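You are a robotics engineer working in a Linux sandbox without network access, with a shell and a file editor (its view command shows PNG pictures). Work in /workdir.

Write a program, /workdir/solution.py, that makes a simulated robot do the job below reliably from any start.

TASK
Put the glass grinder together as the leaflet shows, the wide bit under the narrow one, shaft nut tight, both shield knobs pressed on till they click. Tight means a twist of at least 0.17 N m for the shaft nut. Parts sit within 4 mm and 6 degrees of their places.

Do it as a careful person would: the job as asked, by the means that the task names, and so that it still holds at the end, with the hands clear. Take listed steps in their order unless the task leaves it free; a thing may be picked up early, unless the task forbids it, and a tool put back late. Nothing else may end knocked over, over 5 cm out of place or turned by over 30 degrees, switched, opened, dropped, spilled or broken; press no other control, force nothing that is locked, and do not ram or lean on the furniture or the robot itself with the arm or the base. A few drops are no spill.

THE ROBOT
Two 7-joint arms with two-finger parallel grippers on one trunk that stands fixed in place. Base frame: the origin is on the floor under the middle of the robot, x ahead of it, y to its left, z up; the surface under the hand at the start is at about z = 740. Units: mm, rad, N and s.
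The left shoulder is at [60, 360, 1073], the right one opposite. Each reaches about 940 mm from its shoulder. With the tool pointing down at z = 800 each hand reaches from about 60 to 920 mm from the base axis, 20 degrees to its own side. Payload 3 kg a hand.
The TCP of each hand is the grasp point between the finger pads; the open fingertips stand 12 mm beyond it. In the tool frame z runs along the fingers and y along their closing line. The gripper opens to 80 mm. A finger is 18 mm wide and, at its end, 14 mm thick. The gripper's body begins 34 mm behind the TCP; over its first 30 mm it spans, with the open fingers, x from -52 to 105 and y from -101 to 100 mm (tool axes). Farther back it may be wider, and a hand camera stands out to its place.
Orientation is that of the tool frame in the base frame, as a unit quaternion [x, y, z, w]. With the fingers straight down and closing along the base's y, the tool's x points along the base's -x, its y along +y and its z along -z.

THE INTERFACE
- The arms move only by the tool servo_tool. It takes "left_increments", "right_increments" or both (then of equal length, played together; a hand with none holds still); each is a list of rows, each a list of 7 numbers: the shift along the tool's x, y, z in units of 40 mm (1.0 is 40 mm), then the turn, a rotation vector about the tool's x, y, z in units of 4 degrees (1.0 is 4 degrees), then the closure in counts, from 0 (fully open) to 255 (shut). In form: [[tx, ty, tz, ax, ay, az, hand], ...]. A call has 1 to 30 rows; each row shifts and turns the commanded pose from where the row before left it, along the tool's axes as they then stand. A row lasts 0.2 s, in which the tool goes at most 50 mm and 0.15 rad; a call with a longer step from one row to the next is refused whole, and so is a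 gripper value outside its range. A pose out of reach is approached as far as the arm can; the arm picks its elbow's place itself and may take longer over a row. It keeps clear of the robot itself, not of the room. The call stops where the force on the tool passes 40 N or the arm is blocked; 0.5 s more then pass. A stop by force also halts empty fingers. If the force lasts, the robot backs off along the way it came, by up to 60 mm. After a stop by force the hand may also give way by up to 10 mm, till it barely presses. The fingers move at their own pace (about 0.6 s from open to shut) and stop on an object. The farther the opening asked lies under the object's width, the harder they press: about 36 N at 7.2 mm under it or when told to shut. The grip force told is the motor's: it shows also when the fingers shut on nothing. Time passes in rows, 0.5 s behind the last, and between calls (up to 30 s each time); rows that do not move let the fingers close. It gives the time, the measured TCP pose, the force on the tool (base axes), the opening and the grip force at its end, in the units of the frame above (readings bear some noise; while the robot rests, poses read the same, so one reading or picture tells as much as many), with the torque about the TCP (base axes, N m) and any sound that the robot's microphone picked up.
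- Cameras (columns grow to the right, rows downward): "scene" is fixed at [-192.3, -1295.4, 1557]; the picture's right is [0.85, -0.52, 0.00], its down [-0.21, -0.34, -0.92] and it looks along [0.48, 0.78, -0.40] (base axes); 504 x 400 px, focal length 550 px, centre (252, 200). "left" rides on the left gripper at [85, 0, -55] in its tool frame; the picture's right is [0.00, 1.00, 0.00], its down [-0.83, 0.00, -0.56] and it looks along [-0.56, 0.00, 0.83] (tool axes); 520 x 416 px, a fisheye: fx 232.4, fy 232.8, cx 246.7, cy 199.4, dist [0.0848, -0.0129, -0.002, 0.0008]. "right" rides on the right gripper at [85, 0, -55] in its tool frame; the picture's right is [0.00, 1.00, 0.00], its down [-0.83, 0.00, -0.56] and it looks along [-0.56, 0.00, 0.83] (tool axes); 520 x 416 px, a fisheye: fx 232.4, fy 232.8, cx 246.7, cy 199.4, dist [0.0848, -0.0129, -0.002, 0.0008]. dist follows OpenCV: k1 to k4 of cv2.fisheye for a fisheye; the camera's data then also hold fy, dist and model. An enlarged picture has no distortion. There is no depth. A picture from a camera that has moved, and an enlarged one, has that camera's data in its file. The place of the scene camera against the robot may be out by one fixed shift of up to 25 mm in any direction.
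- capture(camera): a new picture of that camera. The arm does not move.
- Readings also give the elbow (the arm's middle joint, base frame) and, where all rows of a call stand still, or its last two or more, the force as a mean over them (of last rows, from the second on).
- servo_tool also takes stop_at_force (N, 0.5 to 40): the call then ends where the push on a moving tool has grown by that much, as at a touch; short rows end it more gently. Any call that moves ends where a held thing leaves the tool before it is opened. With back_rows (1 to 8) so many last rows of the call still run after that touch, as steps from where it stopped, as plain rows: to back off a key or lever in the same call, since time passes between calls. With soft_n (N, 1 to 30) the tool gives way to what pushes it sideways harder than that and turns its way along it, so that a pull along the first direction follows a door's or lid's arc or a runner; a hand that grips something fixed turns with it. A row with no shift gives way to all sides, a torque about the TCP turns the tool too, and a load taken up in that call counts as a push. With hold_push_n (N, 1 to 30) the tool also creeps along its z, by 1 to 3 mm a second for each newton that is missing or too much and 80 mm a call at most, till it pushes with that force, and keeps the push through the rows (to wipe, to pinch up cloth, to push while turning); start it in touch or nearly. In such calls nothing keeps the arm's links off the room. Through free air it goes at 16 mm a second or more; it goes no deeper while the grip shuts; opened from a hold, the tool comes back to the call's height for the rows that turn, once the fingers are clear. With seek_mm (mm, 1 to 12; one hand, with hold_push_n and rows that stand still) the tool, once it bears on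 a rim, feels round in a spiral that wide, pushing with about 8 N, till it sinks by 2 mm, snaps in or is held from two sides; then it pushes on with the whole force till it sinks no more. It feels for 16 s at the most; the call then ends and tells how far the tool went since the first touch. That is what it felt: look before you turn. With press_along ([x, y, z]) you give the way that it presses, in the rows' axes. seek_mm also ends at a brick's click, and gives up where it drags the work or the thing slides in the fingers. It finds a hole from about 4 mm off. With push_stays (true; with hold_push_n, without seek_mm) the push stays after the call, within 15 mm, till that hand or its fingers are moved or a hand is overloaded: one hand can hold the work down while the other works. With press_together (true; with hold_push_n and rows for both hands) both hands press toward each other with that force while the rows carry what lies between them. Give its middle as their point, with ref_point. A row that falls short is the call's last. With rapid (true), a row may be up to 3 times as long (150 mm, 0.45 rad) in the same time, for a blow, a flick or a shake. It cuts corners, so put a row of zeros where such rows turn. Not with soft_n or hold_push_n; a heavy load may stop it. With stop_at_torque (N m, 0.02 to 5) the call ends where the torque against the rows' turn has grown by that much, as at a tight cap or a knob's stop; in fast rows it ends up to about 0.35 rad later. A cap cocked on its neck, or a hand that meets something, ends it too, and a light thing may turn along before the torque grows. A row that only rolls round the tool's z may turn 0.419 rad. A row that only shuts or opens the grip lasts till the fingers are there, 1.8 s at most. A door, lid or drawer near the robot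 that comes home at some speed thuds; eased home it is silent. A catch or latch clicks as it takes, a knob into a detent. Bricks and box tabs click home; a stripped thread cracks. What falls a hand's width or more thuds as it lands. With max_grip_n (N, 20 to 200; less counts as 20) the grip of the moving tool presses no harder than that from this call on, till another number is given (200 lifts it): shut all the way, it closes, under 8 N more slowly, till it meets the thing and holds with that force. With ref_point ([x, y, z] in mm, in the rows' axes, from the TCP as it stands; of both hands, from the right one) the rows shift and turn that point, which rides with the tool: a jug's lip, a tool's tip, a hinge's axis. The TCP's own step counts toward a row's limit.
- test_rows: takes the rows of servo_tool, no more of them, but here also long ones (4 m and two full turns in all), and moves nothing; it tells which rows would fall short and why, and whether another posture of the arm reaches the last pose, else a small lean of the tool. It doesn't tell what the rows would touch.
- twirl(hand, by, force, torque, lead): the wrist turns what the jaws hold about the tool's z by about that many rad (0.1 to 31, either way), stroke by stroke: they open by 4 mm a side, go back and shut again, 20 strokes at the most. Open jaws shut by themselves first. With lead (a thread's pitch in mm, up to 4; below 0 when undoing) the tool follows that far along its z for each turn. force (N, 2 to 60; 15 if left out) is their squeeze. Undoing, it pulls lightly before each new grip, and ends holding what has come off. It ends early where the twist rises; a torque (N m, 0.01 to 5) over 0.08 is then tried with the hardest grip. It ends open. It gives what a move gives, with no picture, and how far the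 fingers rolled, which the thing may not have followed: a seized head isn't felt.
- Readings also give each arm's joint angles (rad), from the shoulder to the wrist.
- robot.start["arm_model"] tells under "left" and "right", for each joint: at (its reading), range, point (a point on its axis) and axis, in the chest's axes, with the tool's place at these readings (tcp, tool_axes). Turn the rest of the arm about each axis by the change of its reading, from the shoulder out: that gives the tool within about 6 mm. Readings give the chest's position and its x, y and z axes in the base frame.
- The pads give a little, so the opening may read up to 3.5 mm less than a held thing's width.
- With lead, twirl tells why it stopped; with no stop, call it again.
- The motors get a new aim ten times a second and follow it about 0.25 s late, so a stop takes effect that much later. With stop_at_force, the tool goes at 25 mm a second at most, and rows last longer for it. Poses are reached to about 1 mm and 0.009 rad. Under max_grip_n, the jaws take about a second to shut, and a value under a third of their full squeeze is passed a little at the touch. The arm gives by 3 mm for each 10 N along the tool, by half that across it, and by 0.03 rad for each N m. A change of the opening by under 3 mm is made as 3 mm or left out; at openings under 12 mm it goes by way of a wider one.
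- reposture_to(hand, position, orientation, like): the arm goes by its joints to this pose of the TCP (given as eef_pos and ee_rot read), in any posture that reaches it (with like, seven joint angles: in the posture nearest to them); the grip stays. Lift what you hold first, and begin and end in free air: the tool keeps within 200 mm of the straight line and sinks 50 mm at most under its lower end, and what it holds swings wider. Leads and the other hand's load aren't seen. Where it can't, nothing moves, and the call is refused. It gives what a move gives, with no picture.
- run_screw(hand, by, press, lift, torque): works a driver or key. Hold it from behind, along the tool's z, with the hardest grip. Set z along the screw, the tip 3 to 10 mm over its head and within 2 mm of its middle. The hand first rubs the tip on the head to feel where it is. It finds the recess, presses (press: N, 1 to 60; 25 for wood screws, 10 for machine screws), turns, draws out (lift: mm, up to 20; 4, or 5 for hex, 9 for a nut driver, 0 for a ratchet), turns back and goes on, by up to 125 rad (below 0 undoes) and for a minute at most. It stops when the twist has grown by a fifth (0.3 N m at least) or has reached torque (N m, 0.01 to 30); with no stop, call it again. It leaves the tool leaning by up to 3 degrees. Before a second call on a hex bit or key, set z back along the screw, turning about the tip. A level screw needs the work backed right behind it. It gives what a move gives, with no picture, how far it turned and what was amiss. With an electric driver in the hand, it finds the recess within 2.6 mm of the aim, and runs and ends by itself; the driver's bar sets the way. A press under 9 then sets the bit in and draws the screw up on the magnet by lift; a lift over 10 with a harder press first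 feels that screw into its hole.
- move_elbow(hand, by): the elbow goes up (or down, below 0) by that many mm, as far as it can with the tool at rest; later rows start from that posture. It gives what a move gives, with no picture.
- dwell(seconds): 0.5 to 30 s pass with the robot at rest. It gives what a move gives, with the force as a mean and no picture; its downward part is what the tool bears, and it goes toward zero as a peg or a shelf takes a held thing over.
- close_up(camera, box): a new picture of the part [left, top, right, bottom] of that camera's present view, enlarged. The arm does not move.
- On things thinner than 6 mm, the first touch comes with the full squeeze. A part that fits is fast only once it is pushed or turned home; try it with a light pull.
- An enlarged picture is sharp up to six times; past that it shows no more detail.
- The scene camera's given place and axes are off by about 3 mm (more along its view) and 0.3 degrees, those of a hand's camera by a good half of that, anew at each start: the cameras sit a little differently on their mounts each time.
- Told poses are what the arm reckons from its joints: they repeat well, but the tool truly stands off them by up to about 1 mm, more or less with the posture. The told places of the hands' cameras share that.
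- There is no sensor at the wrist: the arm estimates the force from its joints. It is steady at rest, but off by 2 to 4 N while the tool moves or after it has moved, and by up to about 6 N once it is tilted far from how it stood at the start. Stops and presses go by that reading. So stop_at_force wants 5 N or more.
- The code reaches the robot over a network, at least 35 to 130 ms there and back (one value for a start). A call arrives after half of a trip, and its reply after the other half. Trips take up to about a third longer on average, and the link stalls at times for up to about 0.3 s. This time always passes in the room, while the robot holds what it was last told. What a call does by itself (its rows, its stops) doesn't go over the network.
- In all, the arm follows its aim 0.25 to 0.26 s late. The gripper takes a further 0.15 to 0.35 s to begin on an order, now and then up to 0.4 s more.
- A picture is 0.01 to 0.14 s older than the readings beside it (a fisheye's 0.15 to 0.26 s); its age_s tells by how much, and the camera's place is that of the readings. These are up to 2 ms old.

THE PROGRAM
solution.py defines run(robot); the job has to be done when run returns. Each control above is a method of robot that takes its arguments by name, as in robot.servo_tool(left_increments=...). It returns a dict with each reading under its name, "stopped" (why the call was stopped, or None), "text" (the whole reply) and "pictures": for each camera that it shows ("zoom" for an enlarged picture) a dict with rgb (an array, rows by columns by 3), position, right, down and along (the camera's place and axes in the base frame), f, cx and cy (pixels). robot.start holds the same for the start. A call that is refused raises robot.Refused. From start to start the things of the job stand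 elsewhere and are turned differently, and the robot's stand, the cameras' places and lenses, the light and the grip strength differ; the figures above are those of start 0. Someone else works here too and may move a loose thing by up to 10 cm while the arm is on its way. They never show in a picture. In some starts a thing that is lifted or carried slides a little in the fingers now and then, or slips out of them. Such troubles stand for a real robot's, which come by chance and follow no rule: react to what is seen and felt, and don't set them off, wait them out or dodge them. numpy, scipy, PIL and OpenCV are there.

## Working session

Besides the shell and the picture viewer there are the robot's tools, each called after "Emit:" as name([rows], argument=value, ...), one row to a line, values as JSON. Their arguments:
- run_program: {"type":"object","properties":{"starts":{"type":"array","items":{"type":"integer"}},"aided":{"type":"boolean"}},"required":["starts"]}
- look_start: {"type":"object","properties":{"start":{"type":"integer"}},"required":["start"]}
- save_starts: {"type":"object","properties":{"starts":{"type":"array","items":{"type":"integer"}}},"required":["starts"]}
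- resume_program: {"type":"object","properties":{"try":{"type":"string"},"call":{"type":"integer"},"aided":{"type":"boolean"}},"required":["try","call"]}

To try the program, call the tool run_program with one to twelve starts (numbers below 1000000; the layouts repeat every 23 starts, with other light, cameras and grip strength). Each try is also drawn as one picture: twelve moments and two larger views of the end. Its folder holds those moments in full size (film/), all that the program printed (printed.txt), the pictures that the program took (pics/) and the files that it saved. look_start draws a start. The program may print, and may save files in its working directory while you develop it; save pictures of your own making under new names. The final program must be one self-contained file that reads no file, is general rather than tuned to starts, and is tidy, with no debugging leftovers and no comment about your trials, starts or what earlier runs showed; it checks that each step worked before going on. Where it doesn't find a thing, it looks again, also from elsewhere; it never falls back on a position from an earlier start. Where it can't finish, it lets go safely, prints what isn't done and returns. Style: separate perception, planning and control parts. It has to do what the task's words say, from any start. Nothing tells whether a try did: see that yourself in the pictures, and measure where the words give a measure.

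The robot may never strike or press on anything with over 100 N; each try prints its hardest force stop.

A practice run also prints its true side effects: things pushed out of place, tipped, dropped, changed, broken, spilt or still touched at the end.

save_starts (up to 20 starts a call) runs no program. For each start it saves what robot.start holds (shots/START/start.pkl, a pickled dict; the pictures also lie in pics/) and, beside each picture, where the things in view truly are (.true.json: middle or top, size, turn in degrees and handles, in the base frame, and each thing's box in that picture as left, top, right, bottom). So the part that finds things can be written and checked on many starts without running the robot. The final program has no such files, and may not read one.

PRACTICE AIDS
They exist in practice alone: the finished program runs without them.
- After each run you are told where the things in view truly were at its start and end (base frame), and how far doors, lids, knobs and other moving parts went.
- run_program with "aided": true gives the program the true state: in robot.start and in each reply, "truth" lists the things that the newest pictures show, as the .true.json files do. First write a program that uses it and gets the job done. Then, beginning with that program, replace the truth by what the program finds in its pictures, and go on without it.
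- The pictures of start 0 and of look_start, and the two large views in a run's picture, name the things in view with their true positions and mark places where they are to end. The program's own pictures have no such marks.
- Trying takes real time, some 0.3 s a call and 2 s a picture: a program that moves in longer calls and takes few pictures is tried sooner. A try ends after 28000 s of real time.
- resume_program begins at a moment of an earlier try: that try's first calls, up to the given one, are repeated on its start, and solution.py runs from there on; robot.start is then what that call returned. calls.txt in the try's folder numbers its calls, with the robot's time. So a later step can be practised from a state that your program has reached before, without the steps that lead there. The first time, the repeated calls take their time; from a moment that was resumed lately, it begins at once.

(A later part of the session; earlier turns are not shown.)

```bash
cd /workdir; cat src/job.py
```

```text
from handle import *

# ======================================================================
# CONTROL: the job, step by step
# ======================================================================

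TRIES = 14
LIGHT_PUSH = 15.0
TWIST = 0.25
PITCH = 1.25
ROUGHLY, CLOSELY = belief((1, 1, 0.5), (0.05, 0.05, 0.06)), belief((0.5, 0.5, 0.4), (0.04, 0.04, 0.04))


class Job(Handler):
    """Puts the grinder together. placed holds the parts that are in or on their seats, secured the steps felt to hold."""

    def __init__(self, robot):
        super().__init__(robot)
        self.steps, self.placed, self.secured, self.shunned = leaflet_steps(), {}, set(), []
        self.slid, self.reserved, self.vetted, self.sought, self.doubted = [], [], set(), set(), set()
        self.is_housing_sure = True

    @property
    def housing(self):
        return self.scene.of_kind(HOUSING)[0]

    @property
    def assembly(self):
        return [self.housing, *self.placed.values()]

    def seat_of(self, step):
        """Where a step's part belongs, going by the housing and by the parts that take it."""
        home = self.housing.pose
        mates = [(mate, place) for mate, place in step.mates if mate in self.placed]
        if not mates:
            return home @ step.seat
        planned = np.array([(*place, step.seat[2, 3] + step.entry) for _, place in mates])
        actual = np.array([carry(inverse(home) @ self.placed[mate].pose @ inverse(mate.seat), point)
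                           for (mate, _), point in zip(mates, planned)])
        swing = heading(actual[-1] - actual[0]) - heading(planned[-1] - planned[0])
        return home @ shift(*actual.mean(0)[:2]) @ turn(Z, swing) @ shift(*-planned.mean(0)[:2]) @ step.seat

    def above(self, step, height):
        return moved(self.seat_of(step), Z * height)

    def offset(self, step, pose):
        """How far a pose of a step's part is beside its seat, and above it."""
        way = carry(pose, step.kind.shape.centre) - carry(self.seat_of(step), step.kind.shape.centre)
        return length(way[:2]), way[2]

    def misfit(self, message):
        """A mishap that casts doubt on where the housing stands."""
        self.is_housing_sure = False
        return Mishap(message)

    def refit_mates(self, step, views):
        """Measures how the parts that take a step's part stand within the play of their own seats."""
        for mate in {mate for mate, _ in step.mates if mate in self.placed}:
            thing, lean = self.placed[mate], 1.0 if mate.kind is POST else 0.05
            trust = belief((0.4, 0.4, 0.1), (lean, lean, 0.3), pivot=-thing.kind.shape.centre)
            pose, score = refit(thing.kind, thing.pose, views, self.scene.bodies(thing), trust)
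            thing.pose = pose if score > DOUBTFUL else thing.pose

    def route_for(self, step, thing, bodies=None):
        """The route of a thing to a step's seat, or to a free spot if there is no step."""
        bodies = bodies or self.obstacles(thing)
        spot = find_free_spot(self.arms, Space(bodies + self.reserved))
        return plan_route(self.arms, thing, step, step and self.above(step, step.short), Space(bodies), spot, self.shunned)

    def slidable(self):
        """The groups of things that can be slid aside: the assembly, and each holder with what stands on it."""
        groups = [self.assembly]
        for holder in self.scene.of_kind(BOARD) + self.scene.of_kind(RACK):
            groups.append([holder] + [thing for thing in self.scene.things if holder.carries(thing)])
        return groups

    def loose(self, kind):
        return [thing for thing in self.scene.of_kind(kind) if thing not in self.placed.values()]

    def held(self):
        return next((arm.load for arm in self.arms if arm.load), None)

    def advance(self, thing, route):
        """Does the next leg of a route."""
        if route.drag:
            self.drag(thing, route.pick, route.drag)
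        elif route.pick.arm.load is None:
            self.shunned.append(route.pick.tool)
            self.fetch(thing, route.pick)
        elif route.rest:
            self.vetted.add(self.set_down(route.pick.arm, route.rest))
        else:
            self.hand_over(route.give, route.take)

    def set_aside(self, thing):
        """Moves a small thing, held or not, to a free place."""
        while thing in self.scene.things:
            route = self.route_for(None, thing)
            if route is None:
                raise Mishap(f"no hand can move the {thing.kind.name}")
            self.advance(thing, route)

    def make_room(self, thing):
        """Slides a large neighbour away from a thing that no hand can get at."""
        plan = plan_room(self.arms, thing, self.slidable(), self.scene)
        if plan is None:
            self.forget(thing, may_stand=True)
            raise Mishap(f"no hand can get at the {thing.kind.name}")
        group, way, in_the_way = plan
        self.reserved += displaced(group, 0) + displaced(group, way)
        for other in in_the_way:
            self.set_aside(other)
        self.slid.append((group[0].kind, group[0].centre))
        self.slide(group, way)

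    def bring_out(self, thing):
        """Gets a hemmed-in thing within the hands' reach."""
        if not self.held() and self.route_for(None, thing) is None:
            self.make_room(thing)
        if thing.kind.can_be_set_down:
            self.set_aside(thing)
        for arm in self.arms:
            if arm.load:
                self.put_down(arm)

    def slide_back(self):
        """Undoes the last slide that made room."""
        kind, home = self.slid[-1]
        for group in self.slidable():
            if group[0].kind is kind and length(home - group[0].centre) > 8:
                self.slide(group, (home - group[0].centre) * (1, 1, 0))
        self.slid.pop()
        self.reserved = self.reserved if self.slid else []

    def first_stranded(self):
        """The first small part that no hand could bring to its seat when its turn comes, or None."""
        seats = {}
        for step in self.steps:
            for thing in [thing for thing in self.loose(step.kind) if thing not in seats and step not in self.placed][:1]:
                if thing.kind.can_be_set_down and thing not in self.vetted:
                    bodies = [(other.kind.shape, seats.get(other, other.pose)) for other in self.scene.things if other is not thing]
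                    if self.route_for(step, thing, self.scene.fixtures + bodies) is None:
                        return thing
                    self.vetted.add(thing)
                seats[thing] = self.seat_of(step)
        return None

    def seek(self, kind):
        """Looks for a missing thing, unless that has just been in vain."""
        if kind not in self.sought:
            self.sought.add(kind)
            self.look_for(kind)
            self.sought.remove(kind)

    def clear_the_way(self):
        """Finds what is missing, and brings out what the growing assembly would shut in."""
        for kind in LOOSE_KINDS:
            if len(self.scene.of_kind(kind)) < LOOSE_KINDS.count(kind):
                self.seek(kind)
        while thing := self.held() or self.first_stranded():
            self.bring_out(thing)
        while self.slid:
            self.slide_back()
        return True

    def take_up(self, step):
        """Gets a step's part into a hand that can seat it; returns the stance in which it can."""
        for _ in range(12):
            things = [self.held()] if self.held() else self.loose(step.kind) or [self.look_for(step.kind)]
            routes = [(route, thing) for thing in things if thing.kind is step.kind and (route := self.route_for(step, thing))]
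            route, thing = min(routes, key=lambda pair: pair[0].cost, default=(None, things[0]))
            if route is None:
                self.bring_out(thing)
            elif route.place and route.pick.arm.load:
                return route.place
            else:
                self.advance(thing, route)
        raise Mishap(f"the {step.name} does not come to lie as needed")

    def line_up(self, stance, step):
        """Brings a hand's load right over its seat, going by sight."""
        arm, shape, space = stance.arm, step.kind.shape, Space(self.obstacles())

        def load_and_seat():
            return np.vstack([carry(pose, shape.corners) for pose in (self.above(step, step.entry - 10), arm.load.pose)])

        def measure(views=None):
            if self.check_hold(arm, views):
                raise Mishap(f"the {step.name} has slid in the fingers")

        arm.hold = inverse(stance.tool) @ self.above(step, step.short)
        height = next(height for height in itertools.count(step.entry + 30, 10)
                      if space.room(shape, self.above(step, height), 10) >= 10)
        self.go(arm, withdrawn(arm, arm.bearing(self.seat_of(step)), Z * height))
        wide = arm.views(carry(self.housing.pose, HOUSING.shape.corners))
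        score = refit_group(self.scene, self.assembly, wide, levelled(self.housing.pose, TABLE), ROUGHLY)
        if score < UNLIKELY and step not in self.doubted:
            self.doubted.add(step)
            raise self.misfit("the housing is not where it was")
        measure()
        if step.kind.is_slim and (views := self.side_views(arm, load_and_seat())):
            measure(align(self.scene, self.assembly, views))
        arm.slide(withdrawn(arm, arm.bearing(self.seat_of(step)), Z * height))
        if arm.feel(arm.bearing(self.above(step, step.entry + 5)), TOUCH, 5.0):
            raise self.misfit(f"the {step.name} met something on its way down")
        close = arm.views(load_and_seat())
        measure(close)
        refit_group(self.scene, self.assembly, wide + close, self.housing.pose, CLOSELY)
        self.refit_mates(step, wide + close)
        arm.aim(arm.bearing(self.above(step, step.entry + 2.5)))

    def insert(self, arm, step, short):
        """Lets the load down till it is short mm above its seat; where it catches, feels for the way and pushes."""
        if step.push > LIGHT_PUSH:
            arm.set_opening(0)
        clicks, near = self.link.clicks, 5 if step.clicks else 3
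        left = self.lower(arm, self.above(step, short))
        for _ in range(5):
            if left < near:
                break
            arm.press(step.push, [arm.pose] * 2, seek_mm=3)
            before, left = left, self.offset(step, arm.load.pose)[1] - short
            if before - left < 1.5:
                break
        if left < near and (self.link.clicks == clicks if step.clicks else left > 1.2):
            arm.press(step.push, [arm.pose] * 10)
        if step.clicks and self.link.clicks > clicks:
            self.secured.add(step)

    def screw_down(self, arm, step):
        """Starts the load on its thread and turns it till it is tight."""
        thing = arm.load
        if self.offset(step, thing.pose)[1] > step.entry and self.lower(arm, self.above(step, step.entry - 4)) > 5:
            arm.press(step.push, [arm.pose] * 2, seek_mm=3)
        arm.load = None
        self.placed[step] = thing
        for _ in range(5):
            stopped = arm.act("twirl", hand=arm.name, by=31, force=15, torque=TWIST, lead=PITCH)["stopped"]
            if "rose to the torque" in str(stopped):
                self.secured.add(step)
                break
        thing.pose = self.seat_of(step)

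    def drive(self, arm, step, short):
        """Puts the load, which is lined up, into its seat and lets it go."""
        thing = arm.load
        if step.screwed:
            self.screw_down(arm, step)
        else:
            self.insert(arm, step, short)
            if self.offset(step, thing.pose)[1] > step.entry - 2.5:
                raise self.misfit(f"the {step.name} does not go into its seat")
        self.placed[step] = thing
        self.let_go(arm)
        self.inspect(step, arm.views(carry(thing.pose, thing.kind.shape.corners)))

    def drive_on(self, step):
        """Takes a new hold of a part that stands proud of its seat, and drives it on."""
        thing = self.placed[step]
        stance = plan_regrip(self.arms, step, self.seat_of(step), Space(self.obstacles(thing)))
        if stance is None:
            raise Mishap(f"no hand can get at the {step.name}")
        height = self.offset(step, thing.pose)[1]
        thing.pose = self.above(step, height)
        stance.tool = moved(stance.tool, Z * height)
        hold = inverse(stance.tool) @ thing.pose
        self.take_hold(thing, stance)
        stance.arm.hold = hold
        del self.placed[step]
        self.drive(stance.arm, step, 0.0)

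    def is_at_seat(self, step, thing, views, least):
        """Do pictures show a step's part at its seat? If so they set its pose, and whether it counts as placed."""
        align(self.scene, [part for part in self.assembly if part is not thing], views)
        pose, score = find_seated(step, self.seat_of(step), views, self.scene.bodies(thing))
        if score < least:
            return False
        beside, height = self.offset(step, pose)
        self.placed[step], thing.pose = thing, pose
        if beside > 3.2:
            del self.placed[step]
        elif height < 2.5:
            thing.pose = moved(pose, -Z * height) if step.kind.wobble > 1 else self.seat_of(step)
        return True

    def seat_views(self, step, count, views, *left_out):
        """Pictures of a seat and of the way into it, from so many other sides than some earlier ones."""
        centre = carry(self.above(step, step.entry / 3), step.kind.shape.centre)
        eyes = [view.eye for view in views] + edge_on(self.seat_of(step), centre) * step.kind.is_slim
        return self.look_at(centre, 12 + step.entry / 2 + step.kind.shape.radius, count, *left_out, earlier=eyes)

    def inspect(self, step, views):
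        """Measures how a placed part sits in its seat; it is lost if it is not there at all."""
        thing = self.placed[step]
        for count in (1, 2):
            with contextlib.suppress(Mishap):
                views = views[-2:] + self.seat_views(step, count, views, thing)
            if self.is_at_seat(step, thing, views, LIKELY if count == 1 else DOUBTFUL):
                return
        self.forget(thing, may_stand=True)
        raise Mishap(f"the {step.name} is not in its seat")

    def look_in_seat(self, step):
        """Looks whether a part that went missing over its seat has come to rest in it."""
        thing = Thing(step.kind, self.seat_of(step))
        is_near = length((self.lost[step.kind] - thing.centre)[:2]) < 15
        if is_near and self.is_at_seat(step, thing, self.seat_views(step, 2, []), LIKELY):
            self.recall(thing)

    def is_done(self, step):
        return (step in self.placed and self.offset(step, self.placed[step].pose)[1] < 1
                and (step in self.secured or not (step.screwed or step.clicks)))

    def forget(self, thing, may_stand=False):
        super().forget(thing, may_stand)
        self.placed = {step: part for step, part in self.placed.items() if part in self.scene.things}
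        self.secured &= set(self.placed)

    def recover(self):
        """Draws the hands up from whatever they have met."""
        for arm in self.arms:
            if arm.pose[2, 3] < 1020:
                with contextlib.suppress(Mishap):
                    arm.servo(straight(arm.pose, withdrawn(arm, arm.pose, Z * 40), 5.0), stop_at_force=30)

    def attempt(self, step):
        """Works on a step; tells whether it is done."""
        if not self.is_housing_sure:
            self.is_housing_sure = True
            self.measure_housing(self.assembly)
        if step.kind in self.lost and step not in self.placed:
            self.look_in_seat(step)
        for kind in list(self.lost):
            self.seek(kind)
        if self.is_done(step):
            while self.slid:
                self.slide_back()
            return True
        if step in self.placed:
            self.drive_on(step)
        else:
            stance = self.take_up(step)
            self.line_up(stance, step)
            self.drive(stance.arm, step, step.short)
        return False

    def persist(self, name, work):
        """Does some work till it tells that it is done, over again after mishaps; tells whether it got done."""
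        self.shunned, self.sought = [], set()
        for _ in range(TRIES):
            try:
                if work():
                    return True
            except Mishap as mishap:
                print(f"{name}: {mishap}")
                self.recover()
        return False

    def do(self, step):
        return self.persist(step.name, lambda: self.attempt(step)) or self.is_done(step)

    def put_down(self, arm):
        """Leaves a hand's load on a free part of the table."""
        thing, spot = arm.load, find_free_spot(self.arms, Space(self.obstacles()))
        tool = moved(arm.pose, spot - thing.centre)
        corners = np.vstack([carry(tool @ arm.hold, thing.kind.shape.corners), carry(tool, hand_shape(80).corners)])
        tool = moved(tool, Z * (TABLE - corners[:, 2].min()))
        self.go(arm, moved(tool, Z * 40))
        arm.feel(moved(tool, -Z * 3), TOUCH, 3.0)
        self.let_go(arm)
        self.forget(thing, may_stand=True)

    def leave(self):
        """Empties the hands and draws them clear."""
        for arm in self.arms:
            if arm.load:
                self.put_down(arm)
        for arm in self.arms:
            self.park(arm)
        return True

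    def assemble(self):
        """Does the steps in their order as far as it can; returns those that are not done."""
        if self.persist("survey", self.survey):
            self.persist("clearing the way", self.clear_the_way)
            for step in self.steps:
                if not self.do(step) and step not in self.placed:
                    break
        self.persist("leaving", self.leave)
        return [step for step in self.steps if not self.is_done(step)]


def run(robot):
    undone = Job(robot).assemble()
    print("Not done: " + ", ".join(step.name for step in undone) if undone else "The grinder is put together.")
```

```bash
cd /workdir; cat src/survey.py
```

```text
from vision import *

# ======================================================================
# PERCEPTION: what stands where on the table
# ======================================================================

SURE, LIKELY, DOUBTFUL, UNLIKELY = 0.6, 0.42, 0.3, 0.25
MAP_CORNER, MAP_CELL, MAP_SIZE = np.array([200.0, -700.0]), 2.0, (520, 880)


def map_cells(x, y):
    """Where in the height map some places are."""
    row, column = (np.floor((values - low) / MAP_CELL).astype(np.int32) for values, low in zip((x, y), MAP_CORNER))
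    return row * MAP_SIZE[1] + column


@functools.lru_cache(60)
def relief(shape, *numbers):
    """The window of the height map that a body covers, and its heights there; the numbers are its pose."""
    pose = np.reshape(numbers, (4, 4))
    middle, half = shape.extent(pose)[:, :2]
    window = tuple(map(slice, *(np.clip((middle + side * half - MAP_CORNER) // MAP_CELL + (side > 0), 0, MAP_SIZE).astype(int)
                                for side in SIDES)))
    cells = (np.moveaxis(np.mgrid[window], 0, -1) + 0.5) * MAP_CELL + MAP_CORNER
    return window, np.array([shape.tops(pose, np.pad(row, ((0, 0), (0, 1)))) for row in cells], np.float32).reshape(cells.shape[:2])


def height_map(bodies):
    heights = np.zeros(MAP_SIZE, np.float32)
    for shape, pose in bodies:
        window, tops = relief(shape, *pose.ravel())
        heights[window] = np.maximum(heights[window], tops)
    return heights


class Scene:
    """The things found so far, the fixed obstacles, and the part of the table top that things may stand on."""

    def __init__(self):
        self.things, self.fixtures = [], []
        self.low, self.high = np.array([240.0, -560.0]), np.array([1200.0, 1000.0])

    def add(self, kind, pose):
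        self.things.append(Thing(kind, pose))
        return self.things[-1]

    def of_kind(self, kind):
        return [thing for thing in self.things if thing.kind is kind]

    def bodies(self, *left_out):
        return [thing.body for thing in self.things if thing not in left_out]

    def floors(self, points, *left_out):
        """The height of the top on which something would lie at each point."""
        heights = np.full(len(points), TABLE)
        for thing in self.things:
            if thing.kind.bears and thing not in left_out:
                low, high = thing.kind.shape.boxes[0]
                x, y = (points[:, :2] - thing.pose[:2, 3]).dot(thing.pose[:2, :2]).T
                over = (x > low[0]) & (x < high[0]) & (y > low[1]) & (y < high[1])
                heights[over] = np.maximum(heights[over], carry(thing.pose, (0, 0, high[2]))[2])
        return heights

    def cells(self, step):
        ticks = [np.arange(low, high, step) for low, high in zip(self.low, self.high)]
        return np.stack([*np.meshgrid(*ticks, indexing="ij"), np.full([len(t) for t in ticks], TABLE)], -1)

    def pieces(self, floors):
        """The corners of the convex pieces of all things, but for the bases of some that serve as floors."""
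        return [carry(thing.pose, thing.kind.shape.pieces[thing in floors:]) for thing in self.things]


def best_of(findings):
    """Of some poses, each with its agreement, the one that agrees best."""
    return max(findings, key=lambda found: found[1])


def votes(points, colour, views, pieces):
    """For each of a sheet of points: the share of the pictures with a free sight of it that show the colour there."""
    coloured, seen = np.zeros((2, *points.shape[:2]), np.float32)
    points = points.astype(np.float32)
    for view in views:
        free = view.uncovered(pieces)
        x, y, depth = cv2.split(cv2.transform(points, inverse(view.pose)[:3]))
        zoom = np.float32(view.focal) / np.maximum(depth, 1)
        columns, rows = x * zoom + np.float32(view.middle[0]), y * zoom + np.float32(view.middle[1])
        coloured += cv2.remap(view.mask(colour) * free, columns, rows, cv2.INTER_LINEAR)
        seen += cv2.remap(free, columns, rows, cv2.INTER_LINEAR)
    return coloured / (seen + 0.5)


def find_walls(scene, views):
    """Bounds the table by where its colour ends, and stands walls at its far and left edges."""
    cells = scene.cells(8.0)
    top = votes(cells, "table", views, []) > 0.4
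    for axis in (0, 1):
        ticks = np.moveaxis(cells[..., axis], axis, 0)[:, 0][top.sum(1 - axis) >= 12]
        scene.high[axis] = ticks.max()
    stand_walls(scene)


def stand_walls(scene):
    far, left = scene.high
    for xs, ys, zs in (((far, far + 200), (-1500, left + 200), (0, 2500)), ((-500, far), (left, left + 200), (0, 2500)),
                       ((240, far), (-1500, left), (TABLE - 200, TABLE))):
        scene.fixtures.append((Shape(400).box(xs, ys, zs, weight=0), SAME))


def find_leaflet(scene, views):
    """The pose of the leaflet, which stands facing the robot, and how well the pictures agree."""
    found = [(None, 0.0)]
    for spot in likely_spots(scene, LEAFLET, views, 130, ())[:3]:
        near = [view for view in views if view.shows(view.project(spot + ring(12) * 170)).any()]
        poses = [LEAFLET.resting(turn(Z, yaw) @ LEAFLET.lies[0], *spot[:2], TABLE + 4.5) for yaw in range(-12, 13, 2)]
        found.append(search(LEAFLET, poses, patch(130, 6, X, Y), near, [], 6, belief((15, 15, 2), (0.1, 0.5, 5)), 4))
    return best_of(found)


def leaflet_stand(leaflet):
    """A body that fills the room under the leaflet."""
    stand = Shape(20)
    for height in range(50, 251, 50):
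        stand.box((0.58 * height + 6, 200), (-170, 170), (0, height), weight=0)
    return stand, flat_pose(*leaflet.pose[:2, 3], TABLE, heading(leaflet.pose[:3, 1]) - 90)


def likely_spots(scene, kind, views, rise, floors):
    """Where the colour of a thing gathers in about its size, rise above the table or a floor; the likeliest first."""
    size = min(kind.shape.radius / 3, np.sort(np.ptp(kind.shape.bounds, axis=0))[1] / 2)
    step = min(10.0, max(3.5, size / 3))
    cells = scene.cells(step)
    others = [thing for thing in scene.things if thing not in floors]
    cells[..., 2] = scene.floors(cells.reshape(-1, 3), *others).reshape(cells.shape[:2]) + rise
    shares = votes(cells, kind.colour, views, scene.pieces(floors))
    blobs = cv2.GaussianBlur(shares, (0, 0), size / step) - 0.7 * cv2.GaussianBlur(shares, (0, 0), 3 * size / step)
    reach = 2 * round(2 * size / step) + 1
    peaks = (blobs == cv2.dilate(blobs, np.ones((reach, reach)))) & (blobs > max(0.015, 0.15 * blobs.max()))
    return cells[peaks][np.argsort(-blobs[peaks])]


def best_views(views, spot, radius, blockers, count):
    """The pictures that show most of a ball, and largest."""
    probes = spot + ring(8) * radius * 0.7
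    views = sorted((view for view in views if view.shows(view.project(spot))), key=lambda view: -view.scale(spot))[:8]
    merits = [view.unhidden(probes, view.in_the_way(blockers, spot, radius)).mean() ** 2 * view.scale(spot) for view in views]
    return [views[k] for k in np.argsort(merits)[::-1][:count] if merits[k] > 0.2 * max(merits)]


@functools.lru_cache(None)
def lying_turns(kind, step):
    """The ways in which a thing can rest on a level top, each at yaws so close that its rim moves by about two steps."""
    count = 4 * math.ceil(2 * math.pi * kind.shape.radius / (2 * step) / 4)
    yaws = [turn(Z, 360 * k / count) for k in range(count)]
    return [(lie, yaws[:next((k for k in range(1, count) if kind.gap(yaws[k] @ lie, lie)[1] < 1.0), count)]) for lie in kind.lies]


def find_lying(scene, kind, spot, within, views, tilt=0.4):
    """The pose in which a thing best rests flat near a spot, and how well the pictures agree with it."""
    step = round(max(1.2 + kind.shape.radius / 35, within / 8), 1)
    floors = [TABLE]
    if kind.shape.radius < 80:
        floors = np.unique(scene.floors(spot + patch(within, within / 2, X, Y)).round())
    poses = [kind.resting(yaw @ lie, *spot[:2], floor) for lie, yaws in lying_turns(kind, step) for yaw in yaws for floor in floors]
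    tilt = max(tilt, kind.wobble)
    return search(kind, poses, patch(within, step, X, Y), views, scene.bodies(), step, belief((15, 15, 1.2), (tilt, tilt, 20)), 3)


def soles(shape, lie, step):
    """A few points of a lying body's underside, from its middle; they are drawn in, so that it may graze its neighbours."""
    points = carry(lie, shape.skin - shape.centre)
    points[:, :2] -= np.clip(points[:, :2], -step, step)
    points = points[np.argsort(points[:, 2])]
    return points[np.unique(np.round(points[:, :2] / (2 * step)), axis=0, return_index=True)[1]]


def resting_poses(scene, kind, spot, within, step):
    """The turns in which a thing can rest on what stands near a spot, flat or aslant; each with the offsets at which it does."""
    heights, offsets = np.maximum(height_map(scene.fixtures + scene.bodies()), TABLE), patch(within, step, X, Y)
    cells = map_cells(*(spot + offsets).T[:2])[:, None, None] - map_cells(*spot[:2])
    for lie, yaws in lying_turns(kind, step):
        points = soles(kind.shape, lie, step)
        swings = np.minimum(np.degrees(2 * step / (abs(points[:, :2]).max(0) + step)), 22.0)
        angles = np.array([pair for pair in itertools.product(*(swing * np.arange(-8, 9) for swing in swings)) if length(pair) < 46])
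        tilts = np.array([turn(Y, pitch) @ turn(X, roll) for pitch, roll in angles])
        for yaw in yaws:
            x, y, z = np.moveaxis((yaw @ tilts)[:, :3, :3] @ points.T, 1, 0).astype(np.float32)
            rises = (heights.take(cells + map_cells(x + spot[0], y + spot[1]), mode="clip") - z).max(2)
            lowest = (rises + 0.05 * abs(angles).sum(1)).argmin(1)
            for k in np.unique(lowest):
                yield (shift(*spot) @ yaw @ tilts[k] @ lie @ shift(*-kind.shape.centre),
                       offsets[lowest == k] + np.outer(rises[lowest == k, k] - spot[2], Z))


def find_fallen(scene, kind, spot, within, views):
    """Like find_lying, for a thing that may lie on others or lean on them."""
    step = round(1.6 + kind.shape.radius / 35 + within / 150, 1)
    spot = np.array([*spot[:2], scene.floors(spot[None])[0] + 10])
    poses, offsets = zip(*((pose, own[own[:, 2] < 150]) for pose, own in resting_poses(scene, kind, spot, within, step)
                           if own[:, 2].min() < 150))
    return search(kind, poses, list(offsets), views, scene.bodies(), step, FREE, 8)


def find_tumbled(scene, kind, guess, views):
    """Like find_fallen, close to a first guess, whatever the thing may lean on."""
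    step = round(2 + kind.shape.radius / 25, 1)
    swing = min(20.0, math.degrees(2 * step / kind.shape.radius))
    longest = np.argmax(np.ptp(kind.shape.bounds, axis=0))
    lies = sorted((yaw @ lie for lie, yaws in lying_turns(kind, 1.3 * step) for yaw in yaws),
                  key=lambda lie: -abs(lie[:3, longest] @ guess[:3, longest]))
    tilts = [SAME] + [turn(axis, swing * k) for k in (1, 2) for axis in ring(5 * k)]
    centre = carry(guess, kind.shape.centre)
    poses = [shift(*centre) @ tilt @ lie @ shift(*-kind.shape.centre) for lie in lies[:16] for tilt in tilts]
    return search(kind, poses, patch(4 * step, step, X, Y, Z), views, scene.bodies(), step, FREE, 6)


def sunk(scene, kind, pose):
    """How deep a thing would be in the table or in another thing; less in light ones, which may have been pushed aside."""
    depths = [TABLE - carry(pose, kind.shape.corners)[:, 2].min()]
    for other in scene.things:
        depth = -clearance(kind.shape, pose, *other.body, 1.0)
        if length(carry(pose, kind.shape.centre) - other.centre) < 10 and kind.colour == other.kind.colour:
            depth = math.inf
        elif other.kind.can_be_set_down or other.kind is BOARD and kind is POST and pose[2, 2] > 0.99:
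            depth = min(depth, 2.5)
        depths.append(depth - 2.5 * (other.kind in LOADS))
    return max(depths)


def plausible(scene, kind, pose, views):
    """A pose with its agreement, which is less if the thing would be sunk into something, or colourless and half hidden."""
    score = agreement(kind, pose, views, scene.bodies(), 0.35 if kind.coloured else 0.8)
    return pose, score * ramp(-sunk(scene, kind, pose), -3.5, 3.0)


def find_alike(scene, kind, guess, views):
    """The best of the poses near a guess in which a thing fills about the same room, and how well the pictures agree."""
    size, step, turns = np.ptp(kind.shape.bounds, axis=0), 1.2 + kind.shape.radius / 80, []
    for rotation in Rotation.create_group("O").as_matrix():
        pose = guess @ kind.about_centre(frame(rotation, 0))
        if abs(abs(rotation) @ size - size).max() < 13 and all(kind.gap(pose, other)[1] > 1 for other in turns):
            turns.append(pose)
    swing = min(12.0, math.degrees(2 * step / kind.shape.radius))
    tilts = [kind.about_centre(turn(axis, swing)) for axis in (0 * X, X, Y, Z, -X, -Y, -Z)]
    found = (search(kind, [pose @ tilt for tilt in tilts], patch(5 * step, step, X, Y, Z), views, scene.bodies(), step, FREE, 2)
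             for pose in turns)
    return best_of(plausible(scene, kind, pose, views) for pose, _ in found)


def find_resting(scene, kind, spot, within, views):
    """The pose in which a thing rests near a spot, flat if that fits as well; and how well the pictures agree."""
    flat = plausible(scene, kind, find_lying(scene, kind, spot, within, views)[0], views)
    if flat[1] > SURE:
        return flat
    found = [flat, plausible(scene, kind, find_fallen(scene, kind, spot, within + 0.25 * kind.shape.radius, views)[0], views)]
    for guess, _ in found[::-1]:
        if best_of(found)[1] < SURE + 0.1:
            found.append(plausible(scene, kind, find_tumbled(scene, kind, guess, views)[0], views))
    best = best_of([*found, find_alike(scene, kind, best_of(found)[0], views)])
    return best if best[1] > flat[1] + 0.05 else flat


def refit(kind, pose, views, blockers, trust):
    """A pose fitted anew from close by, and how well the pictures agree with it."""
    pose = fit(kind.shape, pose, views, blockers, trust, (2.5, 2.0, 1.5, 1.0, 0.8, 0.7))
    return pose, agreement(kind, pose, views, blockers)


def leaning(kind, pose):
    """A standing thing at each lean that its slot allows, the least first."""
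    return [pose @ turn(X, lean) for lean in sorted(range(-int(kind.wobble), int(kind.wobble) + 1), key=abs)]


def find_near(kind, pose, views, blockers, offsets):
    """The pose of a standing thing, or else a much better one at one of some offsets; and how well the pictures agree."""
    trust = belief((2, 2, 0.7), (kind.wobble, 0.4, 3) if kind.wobble > 1 else (0.4, 0.4, 3),
                   pose[:3, :3] if kind.wobble > 1 else np.eye(3), pose[:3, 3] - carry(pose, kind.shape.centre))
    kept = refit(kind, pose, views, blockers, trust)
    other = search(kind, leaning(kind, pose), offsets, views, blockers, 1.2, trust, 3)
    return other if other[1] > kept[1] + 0.05 else kept


def find_level(kind, guess, reach, swing, views, blockers):
    """The pose of a thing that stands on the table within some mm and degrees of a guess, and how well the pictures agree."""
    step = max(1.5, reach / 22)
    guesses = [levelled(guess, TABLE) @ turn(Z, yaw) for yaw in sorted(np.arange(-swing, swing + 1, step / 1.5 + 0.5), key=abs)]
    return search(kind, guesses, patch(reach, step, X, Y), views, blockers, step, LEVEL, 3)


def fit_group(scene, members, views, start, trust):
    """The pose of a thing, fitted to pictures along with those of its riders that sit firmly."""
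    base, *riders = firm = [thing for thing in members if thing.kind.wobble < 1]
    return fit(base.kind.shape, start, views, scene.bodies(*firm), trust, (3, 2.5, 2, 1.5, 1, 0.8, 0.7),
               [(thing.kind.shape, inverse(base.pose) @ thing.pose) for thing in riders])


def refit_group(scene, members, views, start, trust):
    """Moves a thing and its riders to where pictures show them; tells how well these agree."""
    change = fit_group(scene, members, views, start, trust) @ inverse(members[0].pose)
    for thing in members:
        thing.pose = change @ thing.pose
    return max(agreement(thing.kind, thing.pose, views, scene.bodies(thing), 0.15)
               for thing in members if thing.kind.bears)


def align(scene, members, views):
    """Shifts pictures till they show a thing and its riders where these are thought to be, as the arms err by a little."""
    home = members[0].pose
    for view in views:
        seen = fit_group(scene, members, [view], home, belief((0.5, 0.5, 0.5), (0.005, 0.005, 0.005)))
        view.tool = moved(view.tool, (home - seen)[:3, 3])
    return views


def find_held(kind, hold, tool, squash, views, blockers):
    """The pose of a part between the pads, where it may have slid or swung; squash is the share left of its width.

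    Pictures from the other hand tell nothing finer across the pads, and edge-on ones nothing along them.
    """
    kind = replace(kind, shape=kind.shape.squashed(hold[1, :3], squash)) if kind.is_soft else kind
    axes, pivot = tool[:3, :3], -tool[:3, :3] @ carry(hold, kind.shape.centre)
    is_own = gap(views[0].tool, tool)[0] < 10
    is_edge_on = is_own and kind.is_slim and abs(hold[1, 0]) < 0.5
    if is_edge_on or sum(Tracing(kind.shape, tool @ hold, view, blockers).share for view in views) < 0.25:
        return refit(kind, tool @ hold, views, blockers, belief((0.02, 0.4, 0.02), (1.0, 0.01, 1.0), axes, pivot))[0]
    across, tilt = (0.4, 1.0) if is_own else (0.02, 0.01)
    kept = refit(kind, tool @ hold, views, blockers, belief((1.0, across, 0.6), (tilt, 1.5, tilt), axes, pivot))
    swing = min(8.0, math.degrees(3 / kind.shape.radius))
    guesses = [tool @ turn(Y, swing * k) @ hold for k in sorted(range(-6, 7), key=abs)]
    slid = search(kind, guesses, patch(10, 1.2, axes[:, 0], axes[:, 2]), views, blockers, 1.2,
                  belief((5, across, 5), (1.5 * tilt, 10, 1.5 * tilt), axes, pivot), 3)
    return (slid if slid[1] > kept[1] + 0.08 else kept)[0]


def find_seated(step, seat, views, blockers):
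    """The pose of a part in its seat or on the way into it, and how well the pictures agree."""
    kind, in_slot = step.kind, step.kind.wobble > 1
    trust = belief((2 if in_slot else 1, 0.5, 0.5), (kind.wobble, 0.4, 0.4), seat[:3, :3], -seat[:3, :3] @ kind.shape.centre)
    along, heights = patch(10 * in_slot, 1.2, seat[:3, 0]), np.arange(3, step.entry + 2, 1.0)[:, None, None] * Z
    home = search(kind, leaning(kind, seat), along, views, blockers, 1.2, trust, 3)
    trust = belief((1, 1, 0.7), (max(kind.wobble, 2), 2, 1), seat[:3, :3])
    proud = search(kind, leaning(kind, seat), (heights + along).reshape(-1, 3), views, blockers, 1.2, trust, 3)
    return proud if proud[1] > home[1] + 0.08 else home


def find_candidates(scene, kind, views, rise, floors=(), near=None):
    """Poses in which wide pictures may show a thing, with their agreement; the likeliest first.

    A thing without a colour of its own is looked for tile by tile, outward from a point.
    """
    doubtful, tiles = [], scene.cells(120.0).reshape(-1, 3) + (40, 40, rise)
    spots = (likely_spots(scene, kind, views, rise, floors)[:8 if kind.shape.radius < 30 else 6] if kind.coloured
             else sorted(tiles, key=lambda tile: length(tile - (tiles.mean(0) if near is None else near)))[:3 * len(views)])
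    for spot in spots:
        close = best_views(views, spot, kind.shape.radius, scene.bodies(), 3)
        if close:
            found = (find_lying(scene, kind, spot, 6 + 0.4 * kind.shape.radius, close, 2.0) if kind.coloured
                     else find_alike(scene, kind, find_fallen(scene, kind, spot, 85, close)[0], close))
            if sunk(scene, kind, found[0]) > 7 + 0.1 * kind.shape.radius * (near is not None):
                continue
            if found[1] > LIKELY:
                yield found
            else:
                doubtful.append(found)
    yield from sorted(doubtful, key=lambda found: -found[1])
```

```bash
cd /workdir; cat src/scout.py src/handle.py
```

```text
from control import *

# ======================================================================
# CONTROL: getting about, and looking for things
# ======================================================================

OVERVIEW_HEIGHT = 1085.0
OVERVIEW_BOX = [115, 5, 379, 269]
# Places and yaws from which the hands see the whole table between them, in the order of a tour.
OVERVIEWS = {"right": [(465, -330, 0), (465, -100, 0), (625, 20, 0), (625, -210, 0), (765, -330, 0), (750, -100, 0),
                       (750, -100, 180), (765, -330, 180), (600, -400, 90)],
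             "left": [(465, 380, 0), (465, 130, 0), (625, 250, 0), (640, 520, 50), (720, 520, 10), (765, 380, 0),
                      (750, 130, 0), (750, 130, -180), (765, 380, -180)]}
LOOSE_KINDS = [TRAY, GRID, GRID, SHIELD, FENCE, SEAL, FILLER, SPONGE, WIDE_BIT, NARROW_BIT, NUT, KNOB, KNOB]


class Scout:
    """Moves the hands among the things, and keeps track of where these are."""

    def __init__(self, robot):
        self.link = Link(robot)
        self.arms = [Arm(self.link, "left", 1, self.forget), Arm(self.link, "right", -1, self.forget)]
        self.scene, self.lost, self.ghosts = Scene(), {}, {}

    def other(self, arm):
        return self.arms[arm is self.arms[0]]

    def obstacles(self, *left_out):
        held = [arm.load for arm in self.arms]
        return self.scene.fixtures + self.scene.bodies(*left_out, *held) + list(self.ghosts.values())

    def travel(self, arm, target, *left_out):
        other = self.other(arm)
        bodies = self.obstacles(*left_out) + arm_bodies(other, other.pose, other.joints, other.opening)
        bodies += [other.load.body] if other.load else []
        path = find_path(arm, target, Space(bodies))
        if path is None:
            raise Mishap(f"the {arm.name} arm finds no way")
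        over, down = path
        arm.follow(over)
        if sum(map(len, over)) > 3:
            arm.unwind()
        arm.follow([down])

    def park(self, arm):
        if gap(arm.pose, parking_pose(arm))[0] > 20:
            self.travel(arm, parking_pose(arm))

    def go(self, arm, target, *left_out):
        """Takes a hand to a pose, with the other one out of the way."""
        self.park(self.other(arm))
        self.travel(arm, target, *left_out)

    def overview(self, near=None, within=np.inf, swing=0):
        """Wide pictures of the table, or of its part around a point."""
        views = []
        for arm in self.arms[::-1]:
            for x, y, yaw in OVERVIEWS[arm.name]:
                if near is None or length(near[:2] - (x, y) - 40 * turn(Z, yaw)[:2, 0]) < within:
                    with contextlib.suppress(Mishap):
                        self.go(arm, tool_pose((x, y, OVERVIEW_HEIGHT), yaw - swing * arm.side))
                        views.append(arm.picture(OVERVIEW_BOX))
        return views

    def look_at(self, centre, radius, count, *left_out, earlier=()):
        """Close pictures of a ball from so many other sides than the earlier eyes, taken by empty hands."""
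        views, eyes, stands = [], list(earlier), 0
        arms = [arm for arm in self.arms if not arm.load]
        while stands < count and len(eyes) < len(earlier) + count + 2:
            arm, tool = find_viewpoint(arms, centre, radius, Space(self.obstacles()), self.scene.bodies(*left_out), eyes)
            if arm is None:
                break
            eyes.append(carry(tool, arm.camera.mount[:3, 3]))
            with contextlib.suppress(Mishap):
                self.go(arm, tool)
                views += arm.views(centre + ring(8) * radius)
                stands += 1
        if not views:
            raise Mishap("no hand can get a look there")
        return views

    def examine(self, kind, centre, within):
        """Looks closely for a thing within some distance of a point; returns it, and how well the pictures agree."""
        radius = 1.15 * kind.shape.radius + within
        views = self.look_at(centre, radius, 2)
        pose, score = find_resting(self.scene, kind, centre, within, views)
        if UNLIKELY < score and (score < SURE or within > 30):
            centre, eyes = carry(pose, kind.shape.centre), [view.eye for view in views]
            views += self.look_at(centre, 1.15 * kind.shape.radius + 10, 1 + (within > 30), earlier=eyes)
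            pose, score = find_resting(self.scene, kind, centre, 10, views[-3:])
        return Thing(kind, pose), score

    def find(self, kind, views, floors):
        """A thing that wide pictures hint at and close ones bear out, or None."""
        rise = min(np.ptp(kind.shape.bounds, axis=0)) * (0.2 if kind.bears else 0.5)
        best, best_score = None, LIKELY
        for pose, _ in itertools.islice(find_candidates(self.scene, kind, views, rise, floors, self.lost.get(kind)), 4):
            with contextlib.suppress(Mishap):
                thing, score = self.examine(kind, carry(pose, kind.shape.centre), 10)
                if score > best_score:
                    best, best_score = thing, score
            if best_score > SURE:
                break
        return best

    def find_fixture(self, kind, views, rise):
        """The pose of one of the large things that the others stand around or in."""
        pose, score = next(find_candidates(self.scene, kind, views, rise), (None, 0.0))
        if score < 0.2:
            raise Mishap(f"the {kind.name} is not to be seen")
        return pose

    def find_holder(self, holder, colour, rise, views):
        """Adds a holder to the scene, and what stands in it; returns them all."""
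        pose = levelled(self.find_fixture(loaded(holder, colour), views, rise), TABLE)
        return [self.scene.add(holder, pose)] + [self.scene.add(kind, pose @ shift(*at)) for kind, at in LOADS[holder]]

    def measure_housing(self, members):
        """Fits the housing to close pictures, along with the parts that ride on it; it may have been pushed aside."""
        housing, *riders = members
        for _ in range(3):
            views, blockers = self.look_at(housing.centre, 150, 3, *members), self.scene.bodies(housing)
            pose, _ = max((find_level(HOUSING, housing.pose @ way, 12, 9, views, blockers)
                           for way in ([SAME] if riders else [SAME, ROUND_ABOUT])), key=lambda found: found[1])
            if refit_group(self.scene, members, views, pose, LEVEL) > DOUBTFUL:
                return
            pose, _ = find_level(HOUSING, housing.pose, 110, 45, views, self.scene.bodies(*members))
            refit_group(self.scene, members, views, pose, LEVEL)
        raise Mishap("the housing is not to be made out")

    def measure_loads(self, members):
        """Fits a holder to close pictures, and then each of the things that stand in it."""
        holder, *loads = members
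        views = self.look_at(holder.centre + 30 * Z, 0.8 * holder.kind.shape.radius + 25, 3, *members)
        pose, _ = find_level(loaded(holder.kind, "wood"), holder.pose, 8, 4.5, views, self.scene.bodies(*members))
        refit_group(self.scene, members, views, pose, LEVEL)
        for thing in loads:
            offsets = patch(8, 1.2, thing.pose[:3, 0]) if thing.kind.wobble > 1 else patch(1.2, 1.2, X, Y)
            thing.pose, _ = find_near(thing.kind, thing.pose, views, self.scene.bodies(thing), offsets)

    def forget(self, thing, may_stand=False):
        """Takes a thing that no hand holds off the scene; if it may yet stand where it was, the hands keep clear of there."""
        if thing in self.scene.things and all(arm.load is not thing for arm in self.arms):
            self.scene.things.remove(thing)
            self.lost[thing.kind] = thing.centre
            if may_stand:
                self.ghosts[thing.kind] = thing.body

    def recall(self, thing):
        """Puts a thing that was missing back on the scene."""
        self.scene.things.append(thing)
        self.lost.pop(thing.kind, None)
        self.ghosts.pop(thing.kind, None)
        return thing

    def sightings(self, kind):
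        """Looks for a missing thing where it was last, around there, all over the table, and then from other sides."""
        near = self.lost.get(kind)
        if near is not None:
            near[2] = min(near[2], self.scene.floors(near[None])[0] + kind.shape.radius)
            for within in (22, 110):
                with contextlib.suppress(Mishap):
                    thing, score = self.examine(kind, near, within)
                    yield thing if score > SURE - 0.1 else None
        for within, swing in ((230, 0), (np.inf, 0), (np.inf, 70))[near is None:]:
            views = self.overview(near, within, swing)
            yield views and self.find(kind, views, [thing for thing in self.scene.things if thing.kind.bears])

    def look_for(self, kind):
        thing = next(filter(None, self.sightings(kind)), None)
        if thing is None:
            raise Mishap(f"the {kind.name} is nowhere to be seen")
        for other in [other for other in self.scene.things if other.kind.can_be_set_down]:
            if clearance(*thing.body, *other.body, 1.0) < -2.5:
                self.forget(other)
        return self.recall(thing)

    def find_again(self, thing):
        """Measures anew a thing that has been let go."""
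        self.forget(thing, may_stand=True)
        return self.look_for(thing.kind)

    def survey(self):
        """Finds the cameras' true places on the hands, the table's bounds and the whole kit."""
        for arm in self.arms:
            arm.calibrate()
        scene = self.scene = Scene()
        views = self.overview()
        for arm in self.arms:
            arm.camera.balance([view for view in views if view.camera is arm.camera])
        find_walls(scene, views)
        pose, score = find_leaflet(scene, views)
        if score > 0.2:
            scene.fixtures.append(leaflet_stand(scene.add(LEAFLET, pose)))
        housing = scene.add(HOUSING, self.find_fixture(HOUSING, views, DECK))
        board, rack = (self.find_holder(*holder, views) for holder in ((BOARD, "wood", 14), (RACK, "yellow", 50)))
        self.measure_housing([housing])
        self.measure_loads(board)
        self.measure_loads(rack)
        for kind in LOOSE_KINDS:
            scene.things += filter(None, [self.find(kind, views, board[:1] if kind.shape.radius < 60 else ())])
        return True
from scout import *

# ======================================================================
# CONTROL: picking up, setting down and handing over
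# ======================================================================

TOUCH = 7.0
DRAGGING = 10.0
SLIDING = 28.0
STAND_OFF = 50.0
GIVE = 0.3


class Handler(Scout):
    """Takes parts up and passes them on, and checks each move by sight and by feel."""

    def fetch(self, thing, stance):
        """Picks a thing up and lifts it clear."""
        self.take_hold(thing, stance)
        self.lift(stance.arm)

    def take_hold(self, thing, stance):
        arm, grasp, kind = stance.arm, stance.grasp, thing.kind
        own, out = inverse(thing.pose) @ stance.tool, way_out(stance.tool)
        self.go(arm, withdrawn(arm, stance.tool, out * STAND_OFF))
        arm.set_opening(stance.opening)
        self.confirm(thing, arm.views(carry(thing.pose, kind.shape.corners)))
        tool = thing.pose @ own
        arm.slide(moved(tool, out * 25))
        if arm.feel(tool, TOUCH, 4.0):
            raise Mishap(f"the fingers met something on their way to the {kind.name}")
        arm.aim(tool)
        hold = inverse(grasp.pose)
        if grasp.is_by_tips:
            arm.feel(moved(tool, -Z * 5.5), TOUCH, 1.0)
            hold = inverse(arm.pose) @ thing.pose
        arm.grip(thing, grasp, hold)

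    def confirm(self, thing, views):
        """Fits a standing thing's pose anew; it counts as lost if it is not there any more."""
        pose, score = find_near(thing.kind, thing.pose, views, self.scene.bodies(thing), patch(3, 1.2, X, Y))
        if score < DOUBTFUL or thing.kind.gap(pose, thing.pose)[0] > 4:
            self.forget(thing, may_stand=True)
            raise Mishap(f"the {thing.kind.name} is not where it was")
        thing.pose = pose

    def lift(self, arm):
        """Draws the load out of whatever it stands in."""
        space, (shape, pose) = Space(self.obstacles()), arm.load.body
        rise = next((rise for rise in (22, 35, 50, 65) if space.room(shape, moved(pose, Z * rise), 2.0) > 0), 80)
        if arm.feel(withdrawn(arm, arm.pose, Z * rise), 15.0, 5.0):
            raise Mishap(f"the {arm.load.kind.name} is caught")
        arm.slide(withdrawn(arm, arm.pose, Z * 25))
        self.check_hold(arm)

    def check_hold(self, arm, views=None):
        """Measures how the load sits in the fingers, and whether it is there at all; tells whether it has slid."""
        arm.check_grip()
        thing, kind = arm.load, arm.load.kind
        views = views or arm.views(carry(thing.pose, kind.shape.corners))
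        blockers = [*self.scene.bodies(thing), (hand_shape(round(arm.opening)), arm.pose)]
        thing.pose = find_held(kind, arm.hold, arm.pose, min(1.0, (arm.opening + GIVE) / arm.grasp.width), views, blockers)
        distance, angle = kind.gap(arm.pose @ arm.hold, thing.pose)
        arm.hold = inverse(arm.pose) @ thing.pose
        return distance > 3 or angle > 4

    def side_views(self, arm, points):
        """Pictures of some points by the faces of a hand's load, taken by the other hand if it can get there."""
        other, thing, views = self.other(arm), arm.load, []
        holder = arm_bodies(arm, arm.pose, arm.joints, arm.opening)
        _, tool = find_viewpoint([other], thing.centre, thing.kind.shape.radius, Space([*self.obstacles(), *holder, thing.body]),
                                 holder, edge_on(arm.pose, thing.centre))
        if tool is not None:
            with contextlib.suppress(Mishap):
                self.travel(other, tool)
                views = other.views(points)
            self.park(other)
        return views

    def lower(self, arm, pose):
        """Lets the load down to a pose; tells how far above it the load met something."""
        tool = arm.bearing(pose)
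        if arm.pose[2, 3] > tool[2, 3] + 14 and arm.feel(moved(tool, Z * 10), TOUCH, 4.0):
            return arm.pose[2, 3] - tool[2, 3]
        arm.feel(moved(tool, -Z * 1.5), TOUCH, 1.5)
        return arm.pose[2, 3] - tool[2, 3]

    def let_go(self, arm):
        """Opens the fingers and draws them clear."""
        arm.release()
        out = way_out(arm.pose)
        arm.slide(withdrawn(arm, arm.pose, out * STAND_OFF), 10.0)

    def set_down(self, arm, stance):
        """Puts the load on the table, and looks how it has come to rest; returns it."""
        thing, pose = arm.load, stance.part
        self.go(arm, arm.bearing(moved(pose, Z * 35)))
        self.check_hold(arm)
        arm.aim(arm.bearing(moved(pose, Z * 8)))
        self.lower(arm, pose)
        self.let_go(arm)
        return self.find_again(thing)

    def slide(self, group, way):
        """Takes a group of things by one of them, slides it along the table, and measures it anew."""
        handle, stance = plan_slide(self.arms, group, way, self.obstacles(*group)) or (None, None)
        if stance is None:
            raise Mishap(f"no hand can slide the {group[0].kind.name}")
        arm, poses = stance.arm, [thing.pose for thing in group]
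        self.take_hold(handle, stance)
        arm.load, start = None, arm.pose
        arm.feel(moved(start, way), SLIDING, 5.0)
        for thing, pose in zip(group, poses):
            thing.pose = moved(pose, (arm.pose - start)[:3, 3] * (1, 1, 0))
        self.let_go(arm)
        (self.measure_loads if group[0].kind in LOADS else self.measure_housing)(group)

    def drag(self, thing, start, end):
        """Draws a flat thing along the table under the fingertips, and looks where it has got to."""
        arm = start.arm
        self.go(arm, withdrawn(arm, start.tool, Z * STAND_OFF))
        arm.set_opening(start.grasp.opening)
        self.confirm(thing, arm.views(carry(thing.pose, thing.kind.shape.corners)))
        arm.slide(moved(start.tool, Z * 10))
        arm.feel(moved(start.tool, -Z * (HOVER + 5)), TOUCH, 2.0)
        touch, way = arm.pose, end.tool[:3, 3] - start.tool[:3, 3]
        arm.press(DRAGGING, [touch] * 4 + straight(touch, moved(touch, way), 6.0))
        thing.pose = moved(thing.pose, (arm.pose[:3, 3] - touch[:3, 3]) * (1, 1, 0))
        arm.servo(straight(arm.pose, moved(arm.pose, Z * STAND_OFF), 8.0))
        self.find_again(thing)

    def hand_over(self, give, take):
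        """Passes the load of one hand to the other."""
        giver, taker, thing, own = give.arm, take.arm, give.arm.load, take.grasp.pose
        corners = thing.kind.shape.corners
        self.go(giver, give.tool)
        self.check_hold(giver)
        self.travel(taker, thing.pose @ own @ shift(0, 0, -65))
        try:
            taker.set_opening(take.grasp.opening + 6)
            blockers = [*self.scene.bodies(thing), (hand_shape(round(giver.opening)), giver.pose)]
            sliding = 0.02 if thing.kind.is_slim else 1.0
            trust = belief((1.5 * sliding, 1.5, 1.5 * sliding), (0.7, 0.7 * sliding, 0.7), taker.pose[:3, :3])
            pose, _ = refit(thing.kind, thing.pose, taker.views(carry(thing.pose, corners)), blockers, trust)
            taker.slide(pose @ own @ shift(0, 0, -30))
            if taker.feel(pose @ own, TOUCH, 4.0):
                raise Mishap(f"the hands met over the {thing.kind.name}")
            taker.aim(pose @ own)
            taker.grip(thing, take.grasp, inverse(own))
            giver.release()
        finally:
            empty = giver if taker.load else taker
            empty.slide(empty.pose @ shift(0, 0, -65), 10.0)
        self.check_hold(taker)
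```

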